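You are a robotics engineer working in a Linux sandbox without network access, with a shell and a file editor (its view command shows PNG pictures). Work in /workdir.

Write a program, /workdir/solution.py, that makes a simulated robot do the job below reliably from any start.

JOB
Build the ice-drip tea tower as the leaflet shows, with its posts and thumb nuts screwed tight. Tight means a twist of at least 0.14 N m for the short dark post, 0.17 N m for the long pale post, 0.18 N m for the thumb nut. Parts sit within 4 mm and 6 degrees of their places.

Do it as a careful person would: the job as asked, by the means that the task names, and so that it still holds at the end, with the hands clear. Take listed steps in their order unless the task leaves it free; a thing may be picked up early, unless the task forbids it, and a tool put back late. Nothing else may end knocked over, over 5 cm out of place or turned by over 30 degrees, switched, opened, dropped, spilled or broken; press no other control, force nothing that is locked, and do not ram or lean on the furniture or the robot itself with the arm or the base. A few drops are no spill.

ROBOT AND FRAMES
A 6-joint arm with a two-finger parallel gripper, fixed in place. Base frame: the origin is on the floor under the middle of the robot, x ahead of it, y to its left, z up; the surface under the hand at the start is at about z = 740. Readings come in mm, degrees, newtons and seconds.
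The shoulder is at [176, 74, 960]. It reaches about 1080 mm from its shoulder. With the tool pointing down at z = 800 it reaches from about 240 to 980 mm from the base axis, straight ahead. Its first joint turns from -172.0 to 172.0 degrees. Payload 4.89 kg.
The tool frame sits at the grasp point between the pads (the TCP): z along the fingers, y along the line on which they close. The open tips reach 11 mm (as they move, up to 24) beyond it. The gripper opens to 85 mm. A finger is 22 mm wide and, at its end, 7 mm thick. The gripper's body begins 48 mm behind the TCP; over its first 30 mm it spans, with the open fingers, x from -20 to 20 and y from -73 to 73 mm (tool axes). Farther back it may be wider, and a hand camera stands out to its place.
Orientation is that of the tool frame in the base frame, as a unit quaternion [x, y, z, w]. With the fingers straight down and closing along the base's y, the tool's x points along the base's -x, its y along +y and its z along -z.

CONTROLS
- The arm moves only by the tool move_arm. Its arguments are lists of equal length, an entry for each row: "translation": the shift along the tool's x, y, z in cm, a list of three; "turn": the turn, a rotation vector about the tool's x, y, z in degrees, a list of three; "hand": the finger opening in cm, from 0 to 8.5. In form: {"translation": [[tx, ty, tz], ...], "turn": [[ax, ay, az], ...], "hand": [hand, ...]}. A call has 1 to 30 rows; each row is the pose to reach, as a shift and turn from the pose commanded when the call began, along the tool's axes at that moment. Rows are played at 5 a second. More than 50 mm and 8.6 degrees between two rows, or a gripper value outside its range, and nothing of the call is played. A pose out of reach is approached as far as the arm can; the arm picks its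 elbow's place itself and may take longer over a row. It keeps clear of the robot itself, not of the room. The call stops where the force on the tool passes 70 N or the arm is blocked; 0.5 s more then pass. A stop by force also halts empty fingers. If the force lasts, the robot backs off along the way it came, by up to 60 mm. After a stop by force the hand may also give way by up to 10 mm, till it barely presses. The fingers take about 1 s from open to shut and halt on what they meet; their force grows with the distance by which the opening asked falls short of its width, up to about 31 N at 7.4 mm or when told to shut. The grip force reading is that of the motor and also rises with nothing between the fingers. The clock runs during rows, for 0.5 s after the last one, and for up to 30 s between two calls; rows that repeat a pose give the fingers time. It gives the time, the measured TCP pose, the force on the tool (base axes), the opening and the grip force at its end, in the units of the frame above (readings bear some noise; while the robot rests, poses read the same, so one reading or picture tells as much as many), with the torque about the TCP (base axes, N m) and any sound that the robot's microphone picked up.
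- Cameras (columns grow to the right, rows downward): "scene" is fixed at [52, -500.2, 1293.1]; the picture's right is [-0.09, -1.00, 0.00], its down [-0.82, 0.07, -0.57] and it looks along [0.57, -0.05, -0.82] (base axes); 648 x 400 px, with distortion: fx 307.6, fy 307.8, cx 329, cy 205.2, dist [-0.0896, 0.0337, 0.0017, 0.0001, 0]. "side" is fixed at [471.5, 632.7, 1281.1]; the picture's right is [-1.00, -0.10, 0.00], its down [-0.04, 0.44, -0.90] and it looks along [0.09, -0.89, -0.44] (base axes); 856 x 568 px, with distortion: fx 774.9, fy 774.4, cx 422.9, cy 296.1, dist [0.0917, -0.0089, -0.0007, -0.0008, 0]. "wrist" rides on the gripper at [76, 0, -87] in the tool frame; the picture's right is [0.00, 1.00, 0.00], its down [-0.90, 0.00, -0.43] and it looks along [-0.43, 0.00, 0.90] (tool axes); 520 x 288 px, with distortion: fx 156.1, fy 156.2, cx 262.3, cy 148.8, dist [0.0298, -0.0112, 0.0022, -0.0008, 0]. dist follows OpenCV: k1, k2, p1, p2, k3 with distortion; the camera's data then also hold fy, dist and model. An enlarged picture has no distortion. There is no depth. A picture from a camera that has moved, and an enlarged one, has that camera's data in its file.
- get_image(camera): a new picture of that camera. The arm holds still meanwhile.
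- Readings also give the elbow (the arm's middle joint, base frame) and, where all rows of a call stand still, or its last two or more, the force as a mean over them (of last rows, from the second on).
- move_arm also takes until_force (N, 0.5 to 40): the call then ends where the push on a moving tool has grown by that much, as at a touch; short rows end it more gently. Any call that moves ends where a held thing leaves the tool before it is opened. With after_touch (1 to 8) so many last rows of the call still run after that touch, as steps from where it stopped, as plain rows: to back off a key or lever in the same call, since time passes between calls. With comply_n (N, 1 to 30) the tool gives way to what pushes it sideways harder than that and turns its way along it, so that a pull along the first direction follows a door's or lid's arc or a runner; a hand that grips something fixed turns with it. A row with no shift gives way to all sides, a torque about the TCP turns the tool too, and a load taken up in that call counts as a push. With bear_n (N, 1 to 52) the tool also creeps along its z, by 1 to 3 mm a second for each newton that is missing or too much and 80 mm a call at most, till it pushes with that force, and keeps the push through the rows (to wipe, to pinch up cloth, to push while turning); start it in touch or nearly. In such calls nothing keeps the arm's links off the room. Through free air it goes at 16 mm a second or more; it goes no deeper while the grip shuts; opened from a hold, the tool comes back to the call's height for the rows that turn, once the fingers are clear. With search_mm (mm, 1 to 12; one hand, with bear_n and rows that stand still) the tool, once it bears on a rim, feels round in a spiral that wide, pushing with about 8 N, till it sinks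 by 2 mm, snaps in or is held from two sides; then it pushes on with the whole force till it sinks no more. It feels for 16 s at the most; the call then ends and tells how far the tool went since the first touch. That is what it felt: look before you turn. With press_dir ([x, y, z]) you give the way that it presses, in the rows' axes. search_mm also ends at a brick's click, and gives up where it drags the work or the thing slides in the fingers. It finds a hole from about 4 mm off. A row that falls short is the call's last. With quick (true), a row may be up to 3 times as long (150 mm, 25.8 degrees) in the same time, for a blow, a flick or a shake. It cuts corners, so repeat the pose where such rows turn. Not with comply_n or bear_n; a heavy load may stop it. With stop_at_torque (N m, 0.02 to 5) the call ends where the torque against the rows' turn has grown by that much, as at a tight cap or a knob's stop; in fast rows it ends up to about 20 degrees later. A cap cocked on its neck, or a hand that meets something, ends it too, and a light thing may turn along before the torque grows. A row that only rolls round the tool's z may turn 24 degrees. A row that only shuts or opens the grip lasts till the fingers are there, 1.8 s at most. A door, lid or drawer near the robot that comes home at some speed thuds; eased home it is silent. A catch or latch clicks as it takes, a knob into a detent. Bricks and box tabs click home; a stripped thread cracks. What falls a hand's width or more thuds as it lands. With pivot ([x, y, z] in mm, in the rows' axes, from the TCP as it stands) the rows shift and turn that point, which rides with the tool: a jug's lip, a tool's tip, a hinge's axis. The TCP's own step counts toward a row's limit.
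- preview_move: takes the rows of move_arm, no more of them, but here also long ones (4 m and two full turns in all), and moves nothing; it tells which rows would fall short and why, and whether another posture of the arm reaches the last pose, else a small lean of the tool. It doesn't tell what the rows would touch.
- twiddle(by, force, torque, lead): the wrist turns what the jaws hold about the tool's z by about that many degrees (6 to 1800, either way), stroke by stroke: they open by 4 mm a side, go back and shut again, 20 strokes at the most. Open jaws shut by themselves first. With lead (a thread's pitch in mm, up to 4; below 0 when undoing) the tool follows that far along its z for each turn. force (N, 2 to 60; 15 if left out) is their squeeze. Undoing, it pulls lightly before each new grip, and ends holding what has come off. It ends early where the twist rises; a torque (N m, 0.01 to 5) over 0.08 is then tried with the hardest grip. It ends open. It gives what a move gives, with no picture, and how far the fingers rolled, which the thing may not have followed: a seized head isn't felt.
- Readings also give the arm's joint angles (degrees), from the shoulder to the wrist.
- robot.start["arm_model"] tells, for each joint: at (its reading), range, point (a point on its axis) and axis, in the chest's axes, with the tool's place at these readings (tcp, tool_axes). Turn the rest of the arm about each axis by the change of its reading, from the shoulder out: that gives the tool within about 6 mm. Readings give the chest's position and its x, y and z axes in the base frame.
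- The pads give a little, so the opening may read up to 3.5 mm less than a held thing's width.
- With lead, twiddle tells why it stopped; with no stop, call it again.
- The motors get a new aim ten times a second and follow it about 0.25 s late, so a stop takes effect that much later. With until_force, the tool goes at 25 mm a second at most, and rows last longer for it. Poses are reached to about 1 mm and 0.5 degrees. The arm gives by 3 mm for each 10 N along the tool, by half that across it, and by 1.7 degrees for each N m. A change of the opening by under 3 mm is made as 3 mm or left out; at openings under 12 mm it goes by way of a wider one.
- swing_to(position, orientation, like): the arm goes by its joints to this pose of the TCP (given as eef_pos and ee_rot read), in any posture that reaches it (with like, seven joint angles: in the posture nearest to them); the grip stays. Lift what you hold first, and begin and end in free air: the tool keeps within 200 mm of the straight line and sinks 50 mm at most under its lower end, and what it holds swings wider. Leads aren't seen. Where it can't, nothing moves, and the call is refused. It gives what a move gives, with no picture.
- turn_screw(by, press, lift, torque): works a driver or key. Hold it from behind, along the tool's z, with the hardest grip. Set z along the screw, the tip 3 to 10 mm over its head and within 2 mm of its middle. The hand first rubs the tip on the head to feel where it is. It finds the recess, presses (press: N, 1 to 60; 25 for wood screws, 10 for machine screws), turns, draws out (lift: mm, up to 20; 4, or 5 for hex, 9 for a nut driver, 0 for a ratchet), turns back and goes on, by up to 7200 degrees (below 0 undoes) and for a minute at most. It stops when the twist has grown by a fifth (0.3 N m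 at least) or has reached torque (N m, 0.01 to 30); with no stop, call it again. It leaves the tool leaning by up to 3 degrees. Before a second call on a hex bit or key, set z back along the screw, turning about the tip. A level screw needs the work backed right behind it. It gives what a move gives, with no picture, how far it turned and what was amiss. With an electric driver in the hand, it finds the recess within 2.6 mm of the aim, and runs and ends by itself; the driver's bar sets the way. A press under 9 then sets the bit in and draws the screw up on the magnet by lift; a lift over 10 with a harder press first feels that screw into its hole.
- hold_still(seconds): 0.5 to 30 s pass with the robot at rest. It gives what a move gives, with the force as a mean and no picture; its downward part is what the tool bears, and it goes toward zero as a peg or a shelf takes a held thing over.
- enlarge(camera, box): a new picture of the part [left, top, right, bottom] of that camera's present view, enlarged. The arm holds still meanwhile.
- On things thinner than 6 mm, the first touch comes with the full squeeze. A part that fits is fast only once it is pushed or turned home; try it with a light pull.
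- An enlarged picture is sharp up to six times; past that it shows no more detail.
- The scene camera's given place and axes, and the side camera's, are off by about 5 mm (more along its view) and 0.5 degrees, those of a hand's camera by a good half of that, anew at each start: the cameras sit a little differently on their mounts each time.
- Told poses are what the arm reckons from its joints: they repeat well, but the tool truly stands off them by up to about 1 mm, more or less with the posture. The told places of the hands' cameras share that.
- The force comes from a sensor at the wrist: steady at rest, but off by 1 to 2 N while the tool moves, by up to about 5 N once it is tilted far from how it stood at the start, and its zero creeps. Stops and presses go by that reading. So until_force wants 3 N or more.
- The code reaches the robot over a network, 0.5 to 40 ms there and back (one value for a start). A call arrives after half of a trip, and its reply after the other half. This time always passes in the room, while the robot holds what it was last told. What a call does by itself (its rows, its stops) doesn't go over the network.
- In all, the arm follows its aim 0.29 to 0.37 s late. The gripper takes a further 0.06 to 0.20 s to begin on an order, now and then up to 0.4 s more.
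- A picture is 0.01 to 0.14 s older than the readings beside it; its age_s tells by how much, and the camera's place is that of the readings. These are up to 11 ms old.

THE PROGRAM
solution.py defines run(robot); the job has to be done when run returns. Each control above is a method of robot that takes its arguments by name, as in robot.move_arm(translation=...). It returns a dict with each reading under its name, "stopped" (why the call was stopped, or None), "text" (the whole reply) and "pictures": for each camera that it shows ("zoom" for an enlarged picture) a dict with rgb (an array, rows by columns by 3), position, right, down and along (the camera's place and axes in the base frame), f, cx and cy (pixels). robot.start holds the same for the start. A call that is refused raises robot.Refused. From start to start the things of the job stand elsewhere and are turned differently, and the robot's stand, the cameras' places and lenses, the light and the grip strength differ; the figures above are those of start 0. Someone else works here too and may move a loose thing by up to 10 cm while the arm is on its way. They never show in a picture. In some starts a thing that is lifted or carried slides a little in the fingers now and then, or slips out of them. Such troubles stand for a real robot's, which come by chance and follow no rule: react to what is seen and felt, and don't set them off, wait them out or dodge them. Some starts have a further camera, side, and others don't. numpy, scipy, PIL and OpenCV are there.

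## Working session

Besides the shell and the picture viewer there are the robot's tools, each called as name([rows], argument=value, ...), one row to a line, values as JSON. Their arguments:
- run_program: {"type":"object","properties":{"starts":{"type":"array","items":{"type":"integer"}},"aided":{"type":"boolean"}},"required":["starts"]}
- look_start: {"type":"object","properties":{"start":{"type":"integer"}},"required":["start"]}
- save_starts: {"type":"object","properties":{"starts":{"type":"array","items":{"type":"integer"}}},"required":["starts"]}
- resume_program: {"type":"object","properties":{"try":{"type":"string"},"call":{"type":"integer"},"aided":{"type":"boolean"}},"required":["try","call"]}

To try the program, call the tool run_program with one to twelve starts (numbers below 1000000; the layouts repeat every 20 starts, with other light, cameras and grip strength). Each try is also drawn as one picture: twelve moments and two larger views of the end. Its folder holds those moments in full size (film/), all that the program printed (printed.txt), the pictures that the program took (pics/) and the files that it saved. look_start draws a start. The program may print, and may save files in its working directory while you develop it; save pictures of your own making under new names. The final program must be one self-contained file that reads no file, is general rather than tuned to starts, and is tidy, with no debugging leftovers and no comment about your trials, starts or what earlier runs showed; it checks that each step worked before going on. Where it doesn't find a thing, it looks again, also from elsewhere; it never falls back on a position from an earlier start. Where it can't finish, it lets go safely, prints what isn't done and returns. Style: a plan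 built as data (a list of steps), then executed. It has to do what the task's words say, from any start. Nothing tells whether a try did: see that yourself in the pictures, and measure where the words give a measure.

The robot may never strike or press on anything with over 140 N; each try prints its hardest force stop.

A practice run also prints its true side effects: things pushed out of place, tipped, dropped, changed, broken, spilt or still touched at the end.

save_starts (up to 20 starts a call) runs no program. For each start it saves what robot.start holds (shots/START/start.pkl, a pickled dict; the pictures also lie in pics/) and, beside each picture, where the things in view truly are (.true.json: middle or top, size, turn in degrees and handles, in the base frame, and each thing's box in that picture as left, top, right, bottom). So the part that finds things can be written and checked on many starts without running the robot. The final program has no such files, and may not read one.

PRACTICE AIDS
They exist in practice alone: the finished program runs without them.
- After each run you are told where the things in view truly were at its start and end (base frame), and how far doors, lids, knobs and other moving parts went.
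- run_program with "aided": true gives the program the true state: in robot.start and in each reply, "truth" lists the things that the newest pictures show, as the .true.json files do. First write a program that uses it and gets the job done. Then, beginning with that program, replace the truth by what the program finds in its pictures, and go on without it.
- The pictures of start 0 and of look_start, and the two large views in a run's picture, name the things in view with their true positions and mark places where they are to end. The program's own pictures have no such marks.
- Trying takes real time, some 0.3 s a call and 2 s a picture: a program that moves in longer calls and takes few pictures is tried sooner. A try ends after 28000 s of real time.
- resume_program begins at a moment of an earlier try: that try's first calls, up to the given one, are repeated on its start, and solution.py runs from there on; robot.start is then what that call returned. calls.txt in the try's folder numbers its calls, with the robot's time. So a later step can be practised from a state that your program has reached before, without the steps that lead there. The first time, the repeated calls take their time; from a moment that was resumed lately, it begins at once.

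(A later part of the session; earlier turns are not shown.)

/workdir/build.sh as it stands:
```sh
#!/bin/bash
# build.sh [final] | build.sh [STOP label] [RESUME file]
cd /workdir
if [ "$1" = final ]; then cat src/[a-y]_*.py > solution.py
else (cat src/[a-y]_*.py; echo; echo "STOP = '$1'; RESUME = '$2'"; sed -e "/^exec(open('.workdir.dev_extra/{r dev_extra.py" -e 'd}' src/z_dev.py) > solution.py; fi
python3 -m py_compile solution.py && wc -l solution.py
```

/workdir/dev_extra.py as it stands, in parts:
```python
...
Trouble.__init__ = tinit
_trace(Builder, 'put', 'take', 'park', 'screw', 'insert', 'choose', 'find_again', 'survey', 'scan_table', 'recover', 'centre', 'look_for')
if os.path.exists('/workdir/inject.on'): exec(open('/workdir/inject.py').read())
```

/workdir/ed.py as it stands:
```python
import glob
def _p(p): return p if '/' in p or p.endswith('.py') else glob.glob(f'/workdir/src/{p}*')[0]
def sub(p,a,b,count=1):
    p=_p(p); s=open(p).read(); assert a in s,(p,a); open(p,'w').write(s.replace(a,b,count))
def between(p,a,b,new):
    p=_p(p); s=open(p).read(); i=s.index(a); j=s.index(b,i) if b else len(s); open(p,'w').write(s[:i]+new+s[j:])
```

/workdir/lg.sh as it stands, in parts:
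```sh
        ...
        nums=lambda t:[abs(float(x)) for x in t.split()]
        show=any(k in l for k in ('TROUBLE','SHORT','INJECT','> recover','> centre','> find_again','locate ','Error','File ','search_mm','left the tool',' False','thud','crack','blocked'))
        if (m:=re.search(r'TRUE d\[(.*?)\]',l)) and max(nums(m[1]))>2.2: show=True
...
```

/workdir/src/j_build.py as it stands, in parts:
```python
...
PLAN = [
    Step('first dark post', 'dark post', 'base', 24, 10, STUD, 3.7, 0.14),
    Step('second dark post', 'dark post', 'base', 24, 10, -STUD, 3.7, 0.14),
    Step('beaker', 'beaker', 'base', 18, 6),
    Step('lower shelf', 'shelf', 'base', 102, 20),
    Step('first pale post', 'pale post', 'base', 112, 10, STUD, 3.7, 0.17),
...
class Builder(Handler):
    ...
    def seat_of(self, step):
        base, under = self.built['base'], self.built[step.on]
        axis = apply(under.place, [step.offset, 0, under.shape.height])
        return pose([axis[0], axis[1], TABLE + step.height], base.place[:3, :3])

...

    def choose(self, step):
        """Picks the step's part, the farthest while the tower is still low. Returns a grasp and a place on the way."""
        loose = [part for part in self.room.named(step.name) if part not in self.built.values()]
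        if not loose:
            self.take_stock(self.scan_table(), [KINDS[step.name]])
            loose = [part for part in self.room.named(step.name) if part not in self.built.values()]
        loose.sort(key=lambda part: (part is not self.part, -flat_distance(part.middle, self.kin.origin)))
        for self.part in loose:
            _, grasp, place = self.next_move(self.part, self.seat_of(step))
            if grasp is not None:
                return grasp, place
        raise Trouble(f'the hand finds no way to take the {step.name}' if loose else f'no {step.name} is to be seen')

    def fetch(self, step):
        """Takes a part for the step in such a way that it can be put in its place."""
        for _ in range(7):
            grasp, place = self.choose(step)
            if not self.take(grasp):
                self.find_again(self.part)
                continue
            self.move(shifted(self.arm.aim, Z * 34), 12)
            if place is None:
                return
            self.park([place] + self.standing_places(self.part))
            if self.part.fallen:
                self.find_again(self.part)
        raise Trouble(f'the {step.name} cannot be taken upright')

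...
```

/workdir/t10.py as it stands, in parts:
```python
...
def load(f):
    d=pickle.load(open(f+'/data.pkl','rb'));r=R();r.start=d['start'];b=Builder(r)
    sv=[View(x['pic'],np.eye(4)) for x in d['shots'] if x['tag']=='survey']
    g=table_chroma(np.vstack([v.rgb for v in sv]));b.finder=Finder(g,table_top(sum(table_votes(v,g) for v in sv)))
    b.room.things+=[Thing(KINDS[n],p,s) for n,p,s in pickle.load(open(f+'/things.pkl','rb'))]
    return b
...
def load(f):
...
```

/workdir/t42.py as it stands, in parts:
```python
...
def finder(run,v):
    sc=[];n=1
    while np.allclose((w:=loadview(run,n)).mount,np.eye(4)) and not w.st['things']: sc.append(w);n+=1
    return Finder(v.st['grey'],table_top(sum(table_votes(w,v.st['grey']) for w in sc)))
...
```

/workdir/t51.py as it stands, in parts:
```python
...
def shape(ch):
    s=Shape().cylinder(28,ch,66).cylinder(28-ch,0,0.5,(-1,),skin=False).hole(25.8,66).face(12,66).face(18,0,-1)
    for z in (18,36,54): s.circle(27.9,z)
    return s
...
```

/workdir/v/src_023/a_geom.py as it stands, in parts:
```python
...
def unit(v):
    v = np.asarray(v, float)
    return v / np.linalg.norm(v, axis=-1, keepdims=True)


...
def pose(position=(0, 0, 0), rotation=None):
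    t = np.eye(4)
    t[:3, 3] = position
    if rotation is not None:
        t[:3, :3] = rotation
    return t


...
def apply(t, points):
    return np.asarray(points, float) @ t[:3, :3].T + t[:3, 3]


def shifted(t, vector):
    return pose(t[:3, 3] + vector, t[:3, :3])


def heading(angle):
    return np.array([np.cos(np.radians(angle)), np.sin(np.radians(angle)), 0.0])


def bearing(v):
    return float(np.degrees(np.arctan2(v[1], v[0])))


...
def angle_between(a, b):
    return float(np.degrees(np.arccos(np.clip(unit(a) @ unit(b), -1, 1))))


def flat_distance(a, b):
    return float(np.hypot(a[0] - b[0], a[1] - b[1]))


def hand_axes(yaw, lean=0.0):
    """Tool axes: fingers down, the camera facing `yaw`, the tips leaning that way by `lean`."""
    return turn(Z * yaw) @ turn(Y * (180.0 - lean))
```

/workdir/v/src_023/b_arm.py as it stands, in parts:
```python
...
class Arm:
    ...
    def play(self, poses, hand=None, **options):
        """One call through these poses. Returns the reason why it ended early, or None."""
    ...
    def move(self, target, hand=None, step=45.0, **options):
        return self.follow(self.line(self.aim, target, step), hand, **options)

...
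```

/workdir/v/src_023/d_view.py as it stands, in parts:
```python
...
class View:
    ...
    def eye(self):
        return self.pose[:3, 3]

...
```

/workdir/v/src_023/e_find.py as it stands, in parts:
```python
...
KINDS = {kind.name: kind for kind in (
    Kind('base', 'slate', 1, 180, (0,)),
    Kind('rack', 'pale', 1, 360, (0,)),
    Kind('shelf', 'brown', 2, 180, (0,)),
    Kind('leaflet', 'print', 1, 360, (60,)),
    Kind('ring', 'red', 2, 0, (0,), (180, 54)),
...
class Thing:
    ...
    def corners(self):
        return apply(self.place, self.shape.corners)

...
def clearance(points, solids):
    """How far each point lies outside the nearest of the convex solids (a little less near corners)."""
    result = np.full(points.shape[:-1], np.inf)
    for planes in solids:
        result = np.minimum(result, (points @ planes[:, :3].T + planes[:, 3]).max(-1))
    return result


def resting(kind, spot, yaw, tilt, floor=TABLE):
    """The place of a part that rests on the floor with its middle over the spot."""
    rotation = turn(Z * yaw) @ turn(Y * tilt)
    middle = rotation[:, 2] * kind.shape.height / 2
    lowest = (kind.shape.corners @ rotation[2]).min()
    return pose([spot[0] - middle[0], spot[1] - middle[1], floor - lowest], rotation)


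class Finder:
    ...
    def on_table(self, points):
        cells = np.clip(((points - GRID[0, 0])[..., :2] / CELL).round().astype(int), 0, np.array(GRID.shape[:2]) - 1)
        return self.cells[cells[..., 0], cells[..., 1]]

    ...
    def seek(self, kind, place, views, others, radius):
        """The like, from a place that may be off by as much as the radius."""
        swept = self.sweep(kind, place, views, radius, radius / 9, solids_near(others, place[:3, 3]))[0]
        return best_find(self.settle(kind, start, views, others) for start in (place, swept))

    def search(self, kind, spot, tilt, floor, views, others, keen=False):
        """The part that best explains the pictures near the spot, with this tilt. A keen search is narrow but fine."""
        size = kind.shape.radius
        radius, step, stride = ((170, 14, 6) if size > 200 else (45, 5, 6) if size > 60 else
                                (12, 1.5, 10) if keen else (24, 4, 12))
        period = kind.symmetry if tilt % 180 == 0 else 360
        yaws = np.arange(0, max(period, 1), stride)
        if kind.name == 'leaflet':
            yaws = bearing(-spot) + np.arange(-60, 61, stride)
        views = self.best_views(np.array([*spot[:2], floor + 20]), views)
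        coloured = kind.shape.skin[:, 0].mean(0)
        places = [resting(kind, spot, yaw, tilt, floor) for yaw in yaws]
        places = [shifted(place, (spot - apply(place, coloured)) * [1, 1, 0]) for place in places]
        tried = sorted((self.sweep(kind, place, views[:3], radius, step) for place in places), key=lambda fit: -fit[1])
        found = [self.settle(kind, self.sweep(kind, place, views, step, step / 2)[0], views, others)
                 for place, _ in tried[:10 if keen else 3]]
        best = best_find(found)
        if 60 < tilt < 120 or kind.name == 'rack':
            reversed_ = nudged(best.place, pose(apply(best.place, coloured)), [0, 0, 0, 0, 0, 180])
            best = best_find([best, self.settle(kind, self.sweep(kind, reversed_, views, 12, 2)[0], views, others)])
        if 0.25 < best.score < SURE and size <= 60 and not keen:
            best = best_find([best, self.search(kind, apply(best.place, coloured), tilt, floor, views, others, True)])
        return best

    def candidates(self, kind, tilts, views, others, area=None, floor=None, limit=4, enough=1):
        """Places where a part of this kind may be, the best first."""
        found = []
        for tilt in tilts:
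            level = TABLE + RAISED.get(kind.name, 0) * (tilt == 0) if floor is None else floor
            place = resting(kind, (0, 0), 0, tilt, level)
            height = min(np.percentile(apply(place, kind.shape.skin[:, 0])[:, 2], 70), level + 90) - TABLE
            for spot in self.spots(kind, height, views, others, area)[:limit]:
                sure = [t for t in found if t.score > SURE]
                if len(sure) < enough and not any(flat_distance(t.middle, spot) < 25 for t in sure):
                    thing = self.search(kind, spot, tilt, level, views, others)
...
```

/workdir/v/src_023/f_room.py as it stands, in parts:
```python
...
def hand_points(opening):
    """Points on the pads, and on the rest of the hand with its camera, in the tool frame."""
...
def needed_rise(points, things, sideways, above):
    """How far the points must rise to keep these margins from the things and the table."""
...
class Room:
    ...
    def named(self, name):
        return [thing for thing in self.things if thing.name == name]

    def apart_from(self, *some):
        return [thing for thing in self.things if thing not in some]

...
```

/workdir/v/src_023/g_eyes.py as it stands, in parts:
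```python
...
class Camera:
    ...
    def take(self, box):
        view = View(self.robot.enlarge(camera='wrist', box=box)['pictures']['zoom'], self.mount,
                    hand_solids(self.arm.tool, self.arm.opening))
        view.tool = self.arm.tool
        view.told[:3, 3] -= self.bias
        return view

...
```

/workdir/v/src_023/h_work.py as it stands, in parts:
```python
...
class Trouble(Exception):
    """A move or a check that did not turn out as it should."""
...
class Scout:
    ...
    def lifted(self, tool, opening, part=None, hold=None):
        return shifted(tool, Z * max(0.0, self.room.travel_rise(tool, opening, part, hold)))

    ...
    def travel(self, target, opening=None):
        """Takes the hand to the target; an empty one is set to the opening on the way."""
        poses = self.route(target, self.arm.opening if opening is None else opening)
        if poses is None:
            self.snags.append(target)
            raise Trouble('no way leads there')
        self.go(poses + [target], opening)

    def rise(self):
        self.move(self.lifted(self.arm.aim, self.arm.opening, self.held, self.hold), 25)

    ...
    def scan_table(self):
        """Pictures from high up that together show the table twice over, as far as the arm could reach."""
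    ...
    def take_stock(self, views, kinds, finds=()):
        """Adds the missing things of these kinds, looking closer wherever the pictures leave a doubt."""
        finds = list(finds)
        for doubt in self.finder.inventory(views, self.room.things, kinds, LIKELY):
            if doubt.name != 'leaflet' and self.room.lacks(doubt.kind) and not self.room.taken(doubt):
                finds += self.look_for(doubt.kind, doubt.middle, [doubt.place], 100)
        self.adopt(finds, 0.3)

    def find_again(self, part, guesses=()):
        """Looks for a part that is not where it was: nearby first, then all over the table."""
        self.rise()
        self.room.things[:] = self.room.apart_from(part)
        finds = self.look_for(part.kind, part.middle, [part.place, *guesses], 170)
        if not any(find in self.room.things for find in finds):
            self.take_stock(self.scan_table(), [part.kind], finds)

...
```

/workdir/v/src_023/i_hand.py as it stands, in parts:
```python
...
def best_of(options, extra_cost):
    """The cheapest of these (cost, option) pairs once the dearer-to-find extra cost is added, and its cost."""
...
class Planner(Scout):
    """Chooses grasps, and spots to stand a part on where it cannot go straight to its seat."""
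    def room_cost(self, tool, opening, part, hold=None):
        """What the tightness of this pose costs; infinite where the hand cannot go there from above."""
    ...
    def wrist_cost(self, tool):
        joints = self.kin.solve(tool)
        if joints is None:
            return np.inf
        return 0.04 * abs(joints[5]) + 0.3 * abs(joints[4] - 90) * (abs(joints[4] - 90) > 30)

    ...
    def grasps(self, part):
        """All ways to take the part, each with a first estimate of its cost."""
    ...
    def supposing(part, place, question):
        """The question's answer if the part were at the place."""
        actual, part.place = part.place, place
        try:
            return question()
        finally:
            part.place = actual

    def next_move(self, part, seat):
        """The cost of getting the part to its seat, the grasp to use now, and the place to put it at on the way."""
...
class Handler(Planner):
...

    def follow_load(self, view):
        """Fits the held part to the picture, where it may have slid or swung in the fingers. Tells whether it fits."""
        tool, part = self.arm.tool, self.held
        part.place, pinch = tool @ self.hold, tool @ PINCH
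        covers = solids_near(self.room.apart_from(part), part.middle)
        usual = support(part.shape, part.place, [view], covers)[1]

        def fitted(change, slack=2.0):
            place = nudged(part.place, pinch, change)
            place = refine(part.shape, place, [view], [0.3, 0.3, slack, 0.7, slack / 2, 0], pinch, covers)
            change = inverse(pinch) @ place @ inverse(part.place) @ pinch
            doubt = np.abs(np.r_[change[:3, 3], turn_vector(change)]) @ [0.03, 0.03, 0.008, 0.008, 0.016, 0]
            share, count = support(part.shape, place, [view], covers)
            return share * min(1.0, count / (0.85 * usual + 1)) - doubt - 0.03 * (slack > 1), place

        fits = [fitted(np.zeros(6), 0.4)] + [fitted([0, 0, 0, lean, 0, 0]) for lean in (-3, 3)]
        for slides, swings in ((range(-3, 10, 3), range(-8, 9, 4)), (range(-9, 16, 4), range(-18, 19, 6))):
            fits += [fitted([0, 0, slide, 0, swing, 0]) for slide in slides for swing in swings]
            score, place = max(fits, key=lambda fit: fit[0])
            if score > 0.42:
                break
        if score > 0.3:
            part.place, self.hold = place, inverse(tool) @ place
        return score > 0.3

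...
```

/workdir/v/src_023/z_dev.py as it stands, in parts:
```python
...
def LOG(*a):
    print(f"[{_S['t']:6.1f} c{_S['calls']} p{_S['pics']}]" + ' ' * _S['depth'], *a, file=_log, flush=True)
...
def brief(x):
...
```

```bash
cd /workdir && python3 - <<'E'
from ed import *
sub('i_hand','''        return best


# ----------------------------------------------------------------------------
# Taking parts and putting them down''','''        return best

    def pushing(self, part, way, distance):
        """The best hand pose from which shut fingers can push the part so far along the way, and its cost."""
        options = []
        for turned, lean in itertools.product(range(0, 360, 30), (0, 20, -20, 40, -40)):
            tool = pose(part.middle, hand_axes(bearing(way) + turned, lean))
            pads = apply(tool, hand_points(0)[0])
            down = pads[:, 2].min() - part.corners[:, 2].min() - 3
            back = (pads[pads[:, 2] - down < part.corners[:, 2].max()] @ way).max() - (part.corners @ way).min() + 6
            tool = shifted(tool, -back * way - down * Z)
            options.append((self.wrist_cost(tool) + abs(lean), tool))

        def cost(tool):
            start = self.room_cost(tool, 0, part)
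            return start if start == np.inf else start + max(
                self.room_cost(shifted(tool, way * distance * share), 0, part, np.eye(4)) for share in (0.5, 1))
        return best_of(options, cost)

    def best_push(self, part):
        """A hand pose and a shift of it that bring the part to where it can be taken, or None."""
        pushes, others = [], self.room.apart_from(part)
        for angle, distance in itertools.product(range(0, 360, 30), (40, 80)):
            way = heading(bearing(part.place[:3, 2]) + angle)
            path = np.vstack([part.corners + Z + way * far for far in range(10, distance + 11, 10)])
            if needed_rise(path, others, 0, 0) <= 0 and self.finder.on_table(part.middle + way * (distance + 100)):
                cost = self.supposing(part, shifted(part.place, way * distance),
                                      lambda: best_of(self.grasps(part), self.grasp_cost)[1])
                tool, effort = self.pushing(part, way, distance) if cost < np.inf else (None, np.inf)
                if tool is not None:
                    pushes.append((cost + effort + 0.4 * distance + 30 * abs(heading(angle)[1]), tool, way * distance))
        return min(pushes, key=lambda push: push[0])[1:] if pushes else None


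# ----------------------------------------------------------------------------
# Taking parts and putting them down''')
sub('i_hand','''    def follow_load(self, view):
''','''    def push(self, part):
        """Pushes a part that the hand cannot get round to a better spot."""
        if (push := self.best_push(part)) is None:
            raise Trouble(f'the hand finds no way to take the {part.name}')
        tool, shift = push
        self.travel(self.lifted(tool, 0), 0)
        self.move(shifted(tool, Z * (np.ptp(part.corners[:, 2]) + 10)), 25)
        if self.arm.move(tool, step=5, until_force=5):
            self.snags.append(tool)
        else:
            self.arm.move(shifted(tool, shift), step=4, until_force=6)
            self.move(shifted(self.arm.aim, -5 * unit(shift)))
        self.rise()
        self.arm.play([self.arm.aim], 85)

    def follow_load(self, view):
''')
sub('j_build','''        """Picks the step's part, the farthest while the tower is still low. Returns a grasp and a place on the way."""
        loose = [part for part in self.room.named(step.name) if part not in self.built.values()]
        if not loose:
            self.take_stock(self.scan_table(), [KINDS[step.name]])
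            loose = [part for part in self.room.named(step.name) if part not in self.built.values()]
        loose.sort(key=lambda part: (part is not self.part, -flat_distance(part.middle, self.kin.origin)))
        for self.part in loose:
            _, grasp, place = self.next_move(self.part, self.seat_of(step))
            if grasp is not None:
                return grasp, place
        raise Trouble(f'the hand finds no way to take the {step.name}' if loose else f'no {step.name} is to be seen')
''','''        """Picks the step's part, the farthest while the tower is still low. Returns a grasp and a place on the way."""
        if not self.loose(step):
            self.take_stock(self.scan_table(), [KINDS[step.name]])
        if not self.loose(step):
            raise Trouble(f'no {step.name} is to be seen')
        for self.part in sorted(self.loose(step), key=lambda part: (
                part is not self.part, -flat_distance(part.middle, self.kin.origin))):
            _, grasp, place = self.next_move(self.part, self.seat_of(step))
            if grasp is not None:
                return grasp, place
        return None, None
''')
sub('j_build','''    def choose(self, step):
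''','''    def loose(self, step):
        return [part for part in self.room.named(step.name) if part not in self.built.values()]

    def choose(self, step):
''')
sub('j_build','''            if not self.take(grasp):
                self.find_again(self.part)
''','''            if grasp is None:
                self.push(self.part)
            if grasp is None or not self.take(grasp):
                self.find_again(self.part)
''')
E
./build.sh; cat t10.py | head -40; cat > t54.py <<'E'
from t10 import *
# fallen parts with no grasp: is there a push, and a way after it
rng=np.random.default_rng(int(sys.argv[1]));runs=sorted(glob.glob('runs/01[45]_*'));runs=[r for r in runs if glob.glob(r+'/state_*')]
cases=[(s,t) for s in PLAN if s.label.split()[0] not in('second',) and s.name!='shelf' for t in KINDS[s.name].tilts+KINDS[s.name].rare_tilts if 20<t<170]
B={}
T=time.time()
while time.time()-T<float(sys.argv[2]):
    step,tilt=cases[rng.integers(len(cases))]
    b=load(runs[rng.integers(len(runs))]);b.built['base']=b.room.named('base')[0]
    for s in PLAN:
        if s is step: break
        p=[p for p in b.room.named(s.name) if p not in b.built.values()][0];p.place=b.seat_of(s);b.built[s.label]=p
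    part=[p for p in b.room.named(step.name) if p not in b.built.values()][0];m0=part.middle
    for _ in range(12):
        c=m0+(b.built['base'].middle-m0)*rng.uniform(0,.7)+np.r_[rng.normal(0,35,2),0]
        place=resting(part.kind,c,rng.uniform(0,360),tilt)
        if needed_rise(apply(place,part.shape.corners)+Z,b.room.apart_from(part),1,0)>0 or not b.finder.on_table(c): continue
        part.place=place
        if best_of(b.grasps(part),b.grasp_cost)[0] is not None: continue
        near=min(b.room.apart_from(part),key=lambda t:clearance(part.corners,t.solids).min())
        t0=time.time();r=b.best_push(part)
        print(step.label,tilt,f'r{flat_distance(c,b.kin.origin):.0f}',near.name,f'{clearance(part.corners,near.solids).min():.0f}','->',None if r is None else (f'lean{angle_between(r[0][:3,2],-Z):.0f}',f'{np.linalg.norm(r[1]):.0f}mm',f'ax{angle_between(r[1],place[:3,2]):.0f}'),f'{time.time()-t0:.0f}s',flush=True)
        break
E
(python3 t54.py 1 200 > /tmp/a.txt 2>&1 & python3 t54.py 2 200 > /tmp/b.txt 2>&1; wait); cat /tmp/a.txt /tmp/b.txt
```

```text
2227 solution.py
from dev import *
class R: pass
def load(f):
    d=pickle.load(open(f+'/data.pkl','rb'));r=R();r.start=d['start'];b=Builder(r)
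    sv=[View(x['pic'],np.eye(4)) for x in d['shots'] if x['tag']=='survey']
    g=table_chroma(np.vstack([v.rgb for v in sv]));b.finder=Finder(g,table_top(sum(table_votes(v,g) for v in sv)))
    b.room.things+=[Thing(KINDS[n],p,s) for n,p,s in pickle.load(open(f+'/things.pkl','rb'))]
    return b
def why(b,g):
    if b.kin.solve(g.tool) is None: return 'ik'
    pads,body=(apply(g.tool,p) for p in hand_points(round(g.width+12)))
    o=[]
    for t in b.room.things:
        if t is g.part:
            if needed_rise(body,[t],2,2)>0:o.append('self')
        else:
            if needed_rise(body,[t],2.5,6)>0:o.append('b:'+t.name)
            if needed_rise(pads,[t],2.5,.5)>0:o.append('p:'+t.name)
    if len(o)>10:o=['table']
    if b.room.arm_rise(g.tool,b.room.things)>0:o.append('arm')
    if b.kin.solve(b.lifted(g.tool,g.width+12,g.part,g.hold)) is None:o.append('liftik')
    return ','.join(o) or 'OK'
if __name__=='__main__':
  for f,n in (('21','dark post'),('25','dark post'),('35','leaf funnel'),('32','shelf'),('32','ice funnel'),('36','ice funnel'),('37','leaf funnel'),('39','nut')):
    b=load('runs/006_start'+f)
    for p in b.room.named(n):
        az=b.azimuth(p.middle)
        print(f,n,'r',round(flat_distance(p.middle,b.kin.origin)),'axis rel',round(wrap(bearing(p.place[:3,2 if n!='shelf' else 0])-az)),[(round(wrap(g.yaw-az)),g.lean,round(g.skew),why(b,g)) for c,g in b.grasps(p,58)][:14 if n!='nut' else 3])

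_load=load
def load(f):
    S=sorted(glob.glob(f+'/state_*.pkl'),key=lambda p:int(p.split('_')[-1][:-4]))
    if not S: return _load(f)
    class R: pass
    r=R();r.start=pickle.load(open(f+'/start.pkl','rb'));b=Builder(r);st=pickle.load(open(S[0],'rb'))
    b.room.things+=[Thing(KINDS[n],p,s) for n,p,s in st['things']]
    b.finder=Finder(st['grey'],np.unpackbits(st['cells'])[:GRID[...,0].size].reshape(GRID.shape[:2])>0)
    return b
basket 78 r808 rack 5 -> None 4s
basket 78 r684 rack 6 -> ('lean20', '40mm', 'ax32') 3s
leaf funnel 57 r604 base 1 -> None 4s
upper ring 54 r721 base 6 -> None 4s
lower ring 54 r717 base 9 -> ('lean20', '40mm', 'ax36') 7s
drip plate 90 r562 base 9 -> ('lean20', '80mm', 'ax150') 4s
drip plate 90 r500 base 6 -> ('lean20', '80mm', 'ax150') 4s
first pale post 90 r471 base 5 -> ('lean0', '40mm', 'ax180') 4s
leaf funnel 90 r640 base 7 -> None 15s
ice funnel 51 r936 rack 67 -> None 2s
drip plate 90 r552 base 16 -> ('lean40', '40mm', 'ax0') 7s
lower ring 54 r641 base 3 -> None 2s
ice funnel 90 r977 lid 80 -> ('lean40', '80mm', 'ax150') 1s
drip plate 90 r814 rack 3 -> ('lean0', '40mm', 'ax180') 3s
leaf funnel 57 r541 base 1 -> None 5s
basket 78 r748 ice funnel 12 -> None 5s
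basket 78 r520 base 1 -> ('lean20', '80mm', 'ax12') 5s
lower ring 54 r599 base 36 -> ('lean0', '80mm', 'ax144') 5s
first nut 90 r553 ring 1 -> None 3s
first nut 90 r547 ring 3 -> None 3s
basket 78 r465 ring 4 -> ('lean0', '40mm', 'ax168') 2s
ice funnel 51 r938 lid 125 -> None 2s
leaf funnel 57 r583 base 3 -> ('lean0', '40mm', 'ax43') 6s
needle 85 r646 rack 2 -> ('lean0', '40mm', 'ax90') 3s
lower ring 54 r631 leaf funnel 28 -> ('lean0', '80mm', 'ax36') 3s
basket 78 r660 rack 4 -> None 2s
lower ring 54 r491 ice funnel 5 -> None 3s
needle 85 r673 rack 6 -> ('lean20', '80mm', 'ax60') 7s
drip plate 90 r461 base 11 -> None 4s
leaf funnel 90 r551 ice funnel 4 -> None 4s
first pale post 90 r557 shelf 4 -> None 3s
upper ring 54 r489 base 14 -> ('lean20', '80mm', 'ax144') 3s
needle 85 r810 rack 10 -> ('lean0', '80mm', 'ax30') 5s
needle 85 r605 base 7 -> None 2s
beaker 90 r646 leaf funnel 14 -> ('lean20', '40mm', 'ax180') 7s
needle 85 r665 rack 7 -> ('lean0', '80mm', 'ax30') 5s
ice funnel 90 r747 base 18 -> ('lean20', '80mm', 'ax30') 26s
drip plate 90 r418 nut 11 -> ('lean20', '40mm', 'ax30') 3s
first nut 90 r730 base 76 -> ('lean20', '40mm', 'ax150') 12s
drip plate 90 r580 ice funnel 9 -> None 1s
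basket 78 r502 base 7 -> None 3s
lower ring 54 r674 base 8 -> None 1s
ice funnel 90 r688 base 4 -> ('lean20', '80mm', 'ax0') 3s
drip plate 90 r538 base 5 -> ('lean20', '80mm', 'ax0') 6s
first pale post 90 r645 base 12 -> None 2s
first nut 90 r528 base 14 -> ('lean20', '80mm', 'ax150') 6s
first pale post 90 r552 base 3 -> None 2s
lower ring 54 r629 rack 15 -> ('lean0', '80mm', 'ax144') 2s
first nut 90 r514 base 11 -> ('lean20', '40mm', 'ax0') 7s
basket 78 r498 base 13 -> None 3s
upper ring 54 r620 rack 2 -> ('lean0', '40mm', 'ax144') 3s
first pale post 90 r573 base 8 -> None 2s
upper ring 54 r578 base 15 -> None 7s
first nut 90 r569 base 10 -> None 3s
lid 90 r618 rack 10 -> ('lean0', '80mm', 'ax180') 4s
lower ring 54 r487 ring 4 -> ('lean0', '40mm', 'ax144') 2s
first nut 90 r532 base 3 -> None 2s
first pale post 90 r597 shelf 5 -> None 2s
ice funnel 90 r845 leaflet 16 -> None 6s
first dark post 90 r603 base 1 -> None 4s
needle 85 r668 rack 2 -> None 2s
drip plate 90 r562 base 2 -> None 4s
drip plate 90 r494 base 5 -> ('lean20', '40mm', 'ax120') 4s
lower ring 54 r733 base 2 -> None 2s
leaf funnel 90 r625 rack 10 -> None 1s
lid 90 r610 rack 7 -> None 3s
first nut 90 r593 base 12 -> None 5s
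lower ring 54 r699 base 9 -> None 3s
drip plate 90 r591 ice funnel 10 -> None 3s
needle 85 r694 rack 12 -> ('lean0', '40mm', 'ax5') 15s
basket 78 r669 rack 4 -> None 2s
ice funnel 90 r953 lid 10 -> None 1s
ice funnel 90 r847 leaflet 7 -> None 9s
beaker 90 r695 rack 8 -> None 5s
first pale post 90 r504 nut 14 -> ('lean0', '40mm', 'ax180') 7s
```

```bash
cd /workdir && python3 - <<'E'
s=open('t54.py').read()
s=s.replace("        break\n","""        if r is None:
            n=[0,0,0,0];others=b.room.apart_from(part)
            for angle, distance in itertools.product(range(0, 360, 30), (40, 80)):
                way = heading(bearing(part.place[:3, 2]) + angle)
                path = np.vstack([part.corners + Z + way * far for far in range(10, distance + 11, 10)])
                if needed_rise(path, others, 0, 0) <= 0 and b.finder.on_table(part.middle + way * (distance + 100)):
                    n[0]+=1;g=b.supposing(part, shifted(part.place, way * distance),lambda: best_of(b.grasps(part), b.grasp_cost)[1])<np.inf
                    p=b.pushing(part,way,distance)[0] is not None;n[1]+=g;n[2]+=p
            print('     free',n[0],'graspable after',n[1],'pushable',n[2],flush=True)
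        break
""")
open('t55.py','w').write(s)
E
(python3 t55.py 1 150 > /tmp/a.txt 2>&1 & python3 t55.py 2 150 > /tmp/b.txt 2>&1; wait); cat /tmp/a.txt /tmp/b.txt | grep -A1 None | grep -v '^--' | paste - -
```

```text
basket 78 r808 rack 5 -> None 4s	     free 12 graspable after 11 pushable 0
leaf funnel 57 r604 base 1 -> None 4s	     free 6 graspable after 5 pushable 1
upper ring 54 r721 base 6 -> None 4s	     free 9 graspable after 0 pushable 0
leaf funnel 90 r640 base 7 -> None 16s	     free 13 graspable after 10 pushable 3
ice funnel 51 r936 rack 67 -> None 2s	     free 22 graspable after 6 pushable 12
lower ring 54 r641 base 3 -> None 1s	     free 5 graspable after 4 pushable 0
leaf funnel 57 r541 base 1 -> None 5s	     free 8 graspable after 8 pushable 0
basket 78 r748 ice funnel 12 -> None 5s	     free 14 graspable after 9 pushable 2
first nut 90 r553 ring 1 -> None 3s	     free 10 graspable after 8 pushable 0
drip plate 90 r580 ice funnel 9 -> None 1s	     free 3 graspable after 2 pushable 0
basket 78 r502 base 7 -> None 3s	     free 10 graspable after 8 pushable 2
lower ring 54 r674 base 8 -> None 1s	     free 4 graspable after 2 pushable 0
first pale post 90 r645 base 12 -> None 2s	     free 3 graspable after 1 pushable 0
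first pale post 90 r552 base 3 -> None 2s	     free 5 graspable after 2 pushable 1
basket 78 r498 base 13 -> None 3s	     free 12 graspable after 9 pushable 1
first pale post 90 r573 base 8 -> None 2s	     free 3 graspable after 2 pushable 0
upper ring 54 r578 base 15 -> None 7s	     free 14 graspable after 11 pushable 0
first nut 90 r569 base 10 -> None 3s	     free 11 graspable after 9 pushable 0
first nut 90 r532 base 3 -> None 1s	     free 5 graspable after 4 pushable 0
first pale post 90 r597 shelf 5 -> None 2s	     free 3 graspable after 1 pushable 0
ice funnel 90 r845 leaflet 16 -> None 6s	     free 14 graspable after 11 pushable 0
```

```bash
cd /workdir && python3 - <<'E'
from ed import *
sub('i_hand',"itertools.product(range(0, 360, 30), (40, 80))","itertools.product(range(0, 360, 15), (40, 80))")
s=open('inject.py').read()
s+='''
_nm = Planner.next_move; _forced = set()
def nm(self, part, seat):
    key = 'dark' if part.name == 'dark post' else 'other'
    if part.lying and key not in _forced and (key == 'dark') == (_seed % 4 == 0) and len(self.loose(next(s for s in PLAN if s.name == part.name))) == 1:
        _forced.add(key); LOG('!! INJECT push', brief(part)); return np.inf, None, None
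    return _nm(self, part, seat)
Planner.next_move = nm
'''
open('inject.py','w').write(s)
s=open('dev_extra.py').read()
s=s.replace("'centre', 'look_for')","'centre', 'look_for', 'push', 'best_push', 'tighten')")
open('dev_extra.py','w').write(s)
s=open('lg.sh').read()
s=s.replace("'> centre',","'> centre','< best_push',")
open('lg.sh','w').write(s)
E
touch inject.on; ./build.sh && rm -rf v/src_033 && cp -r src v/src_033
```

```text
2227 solution.py
```

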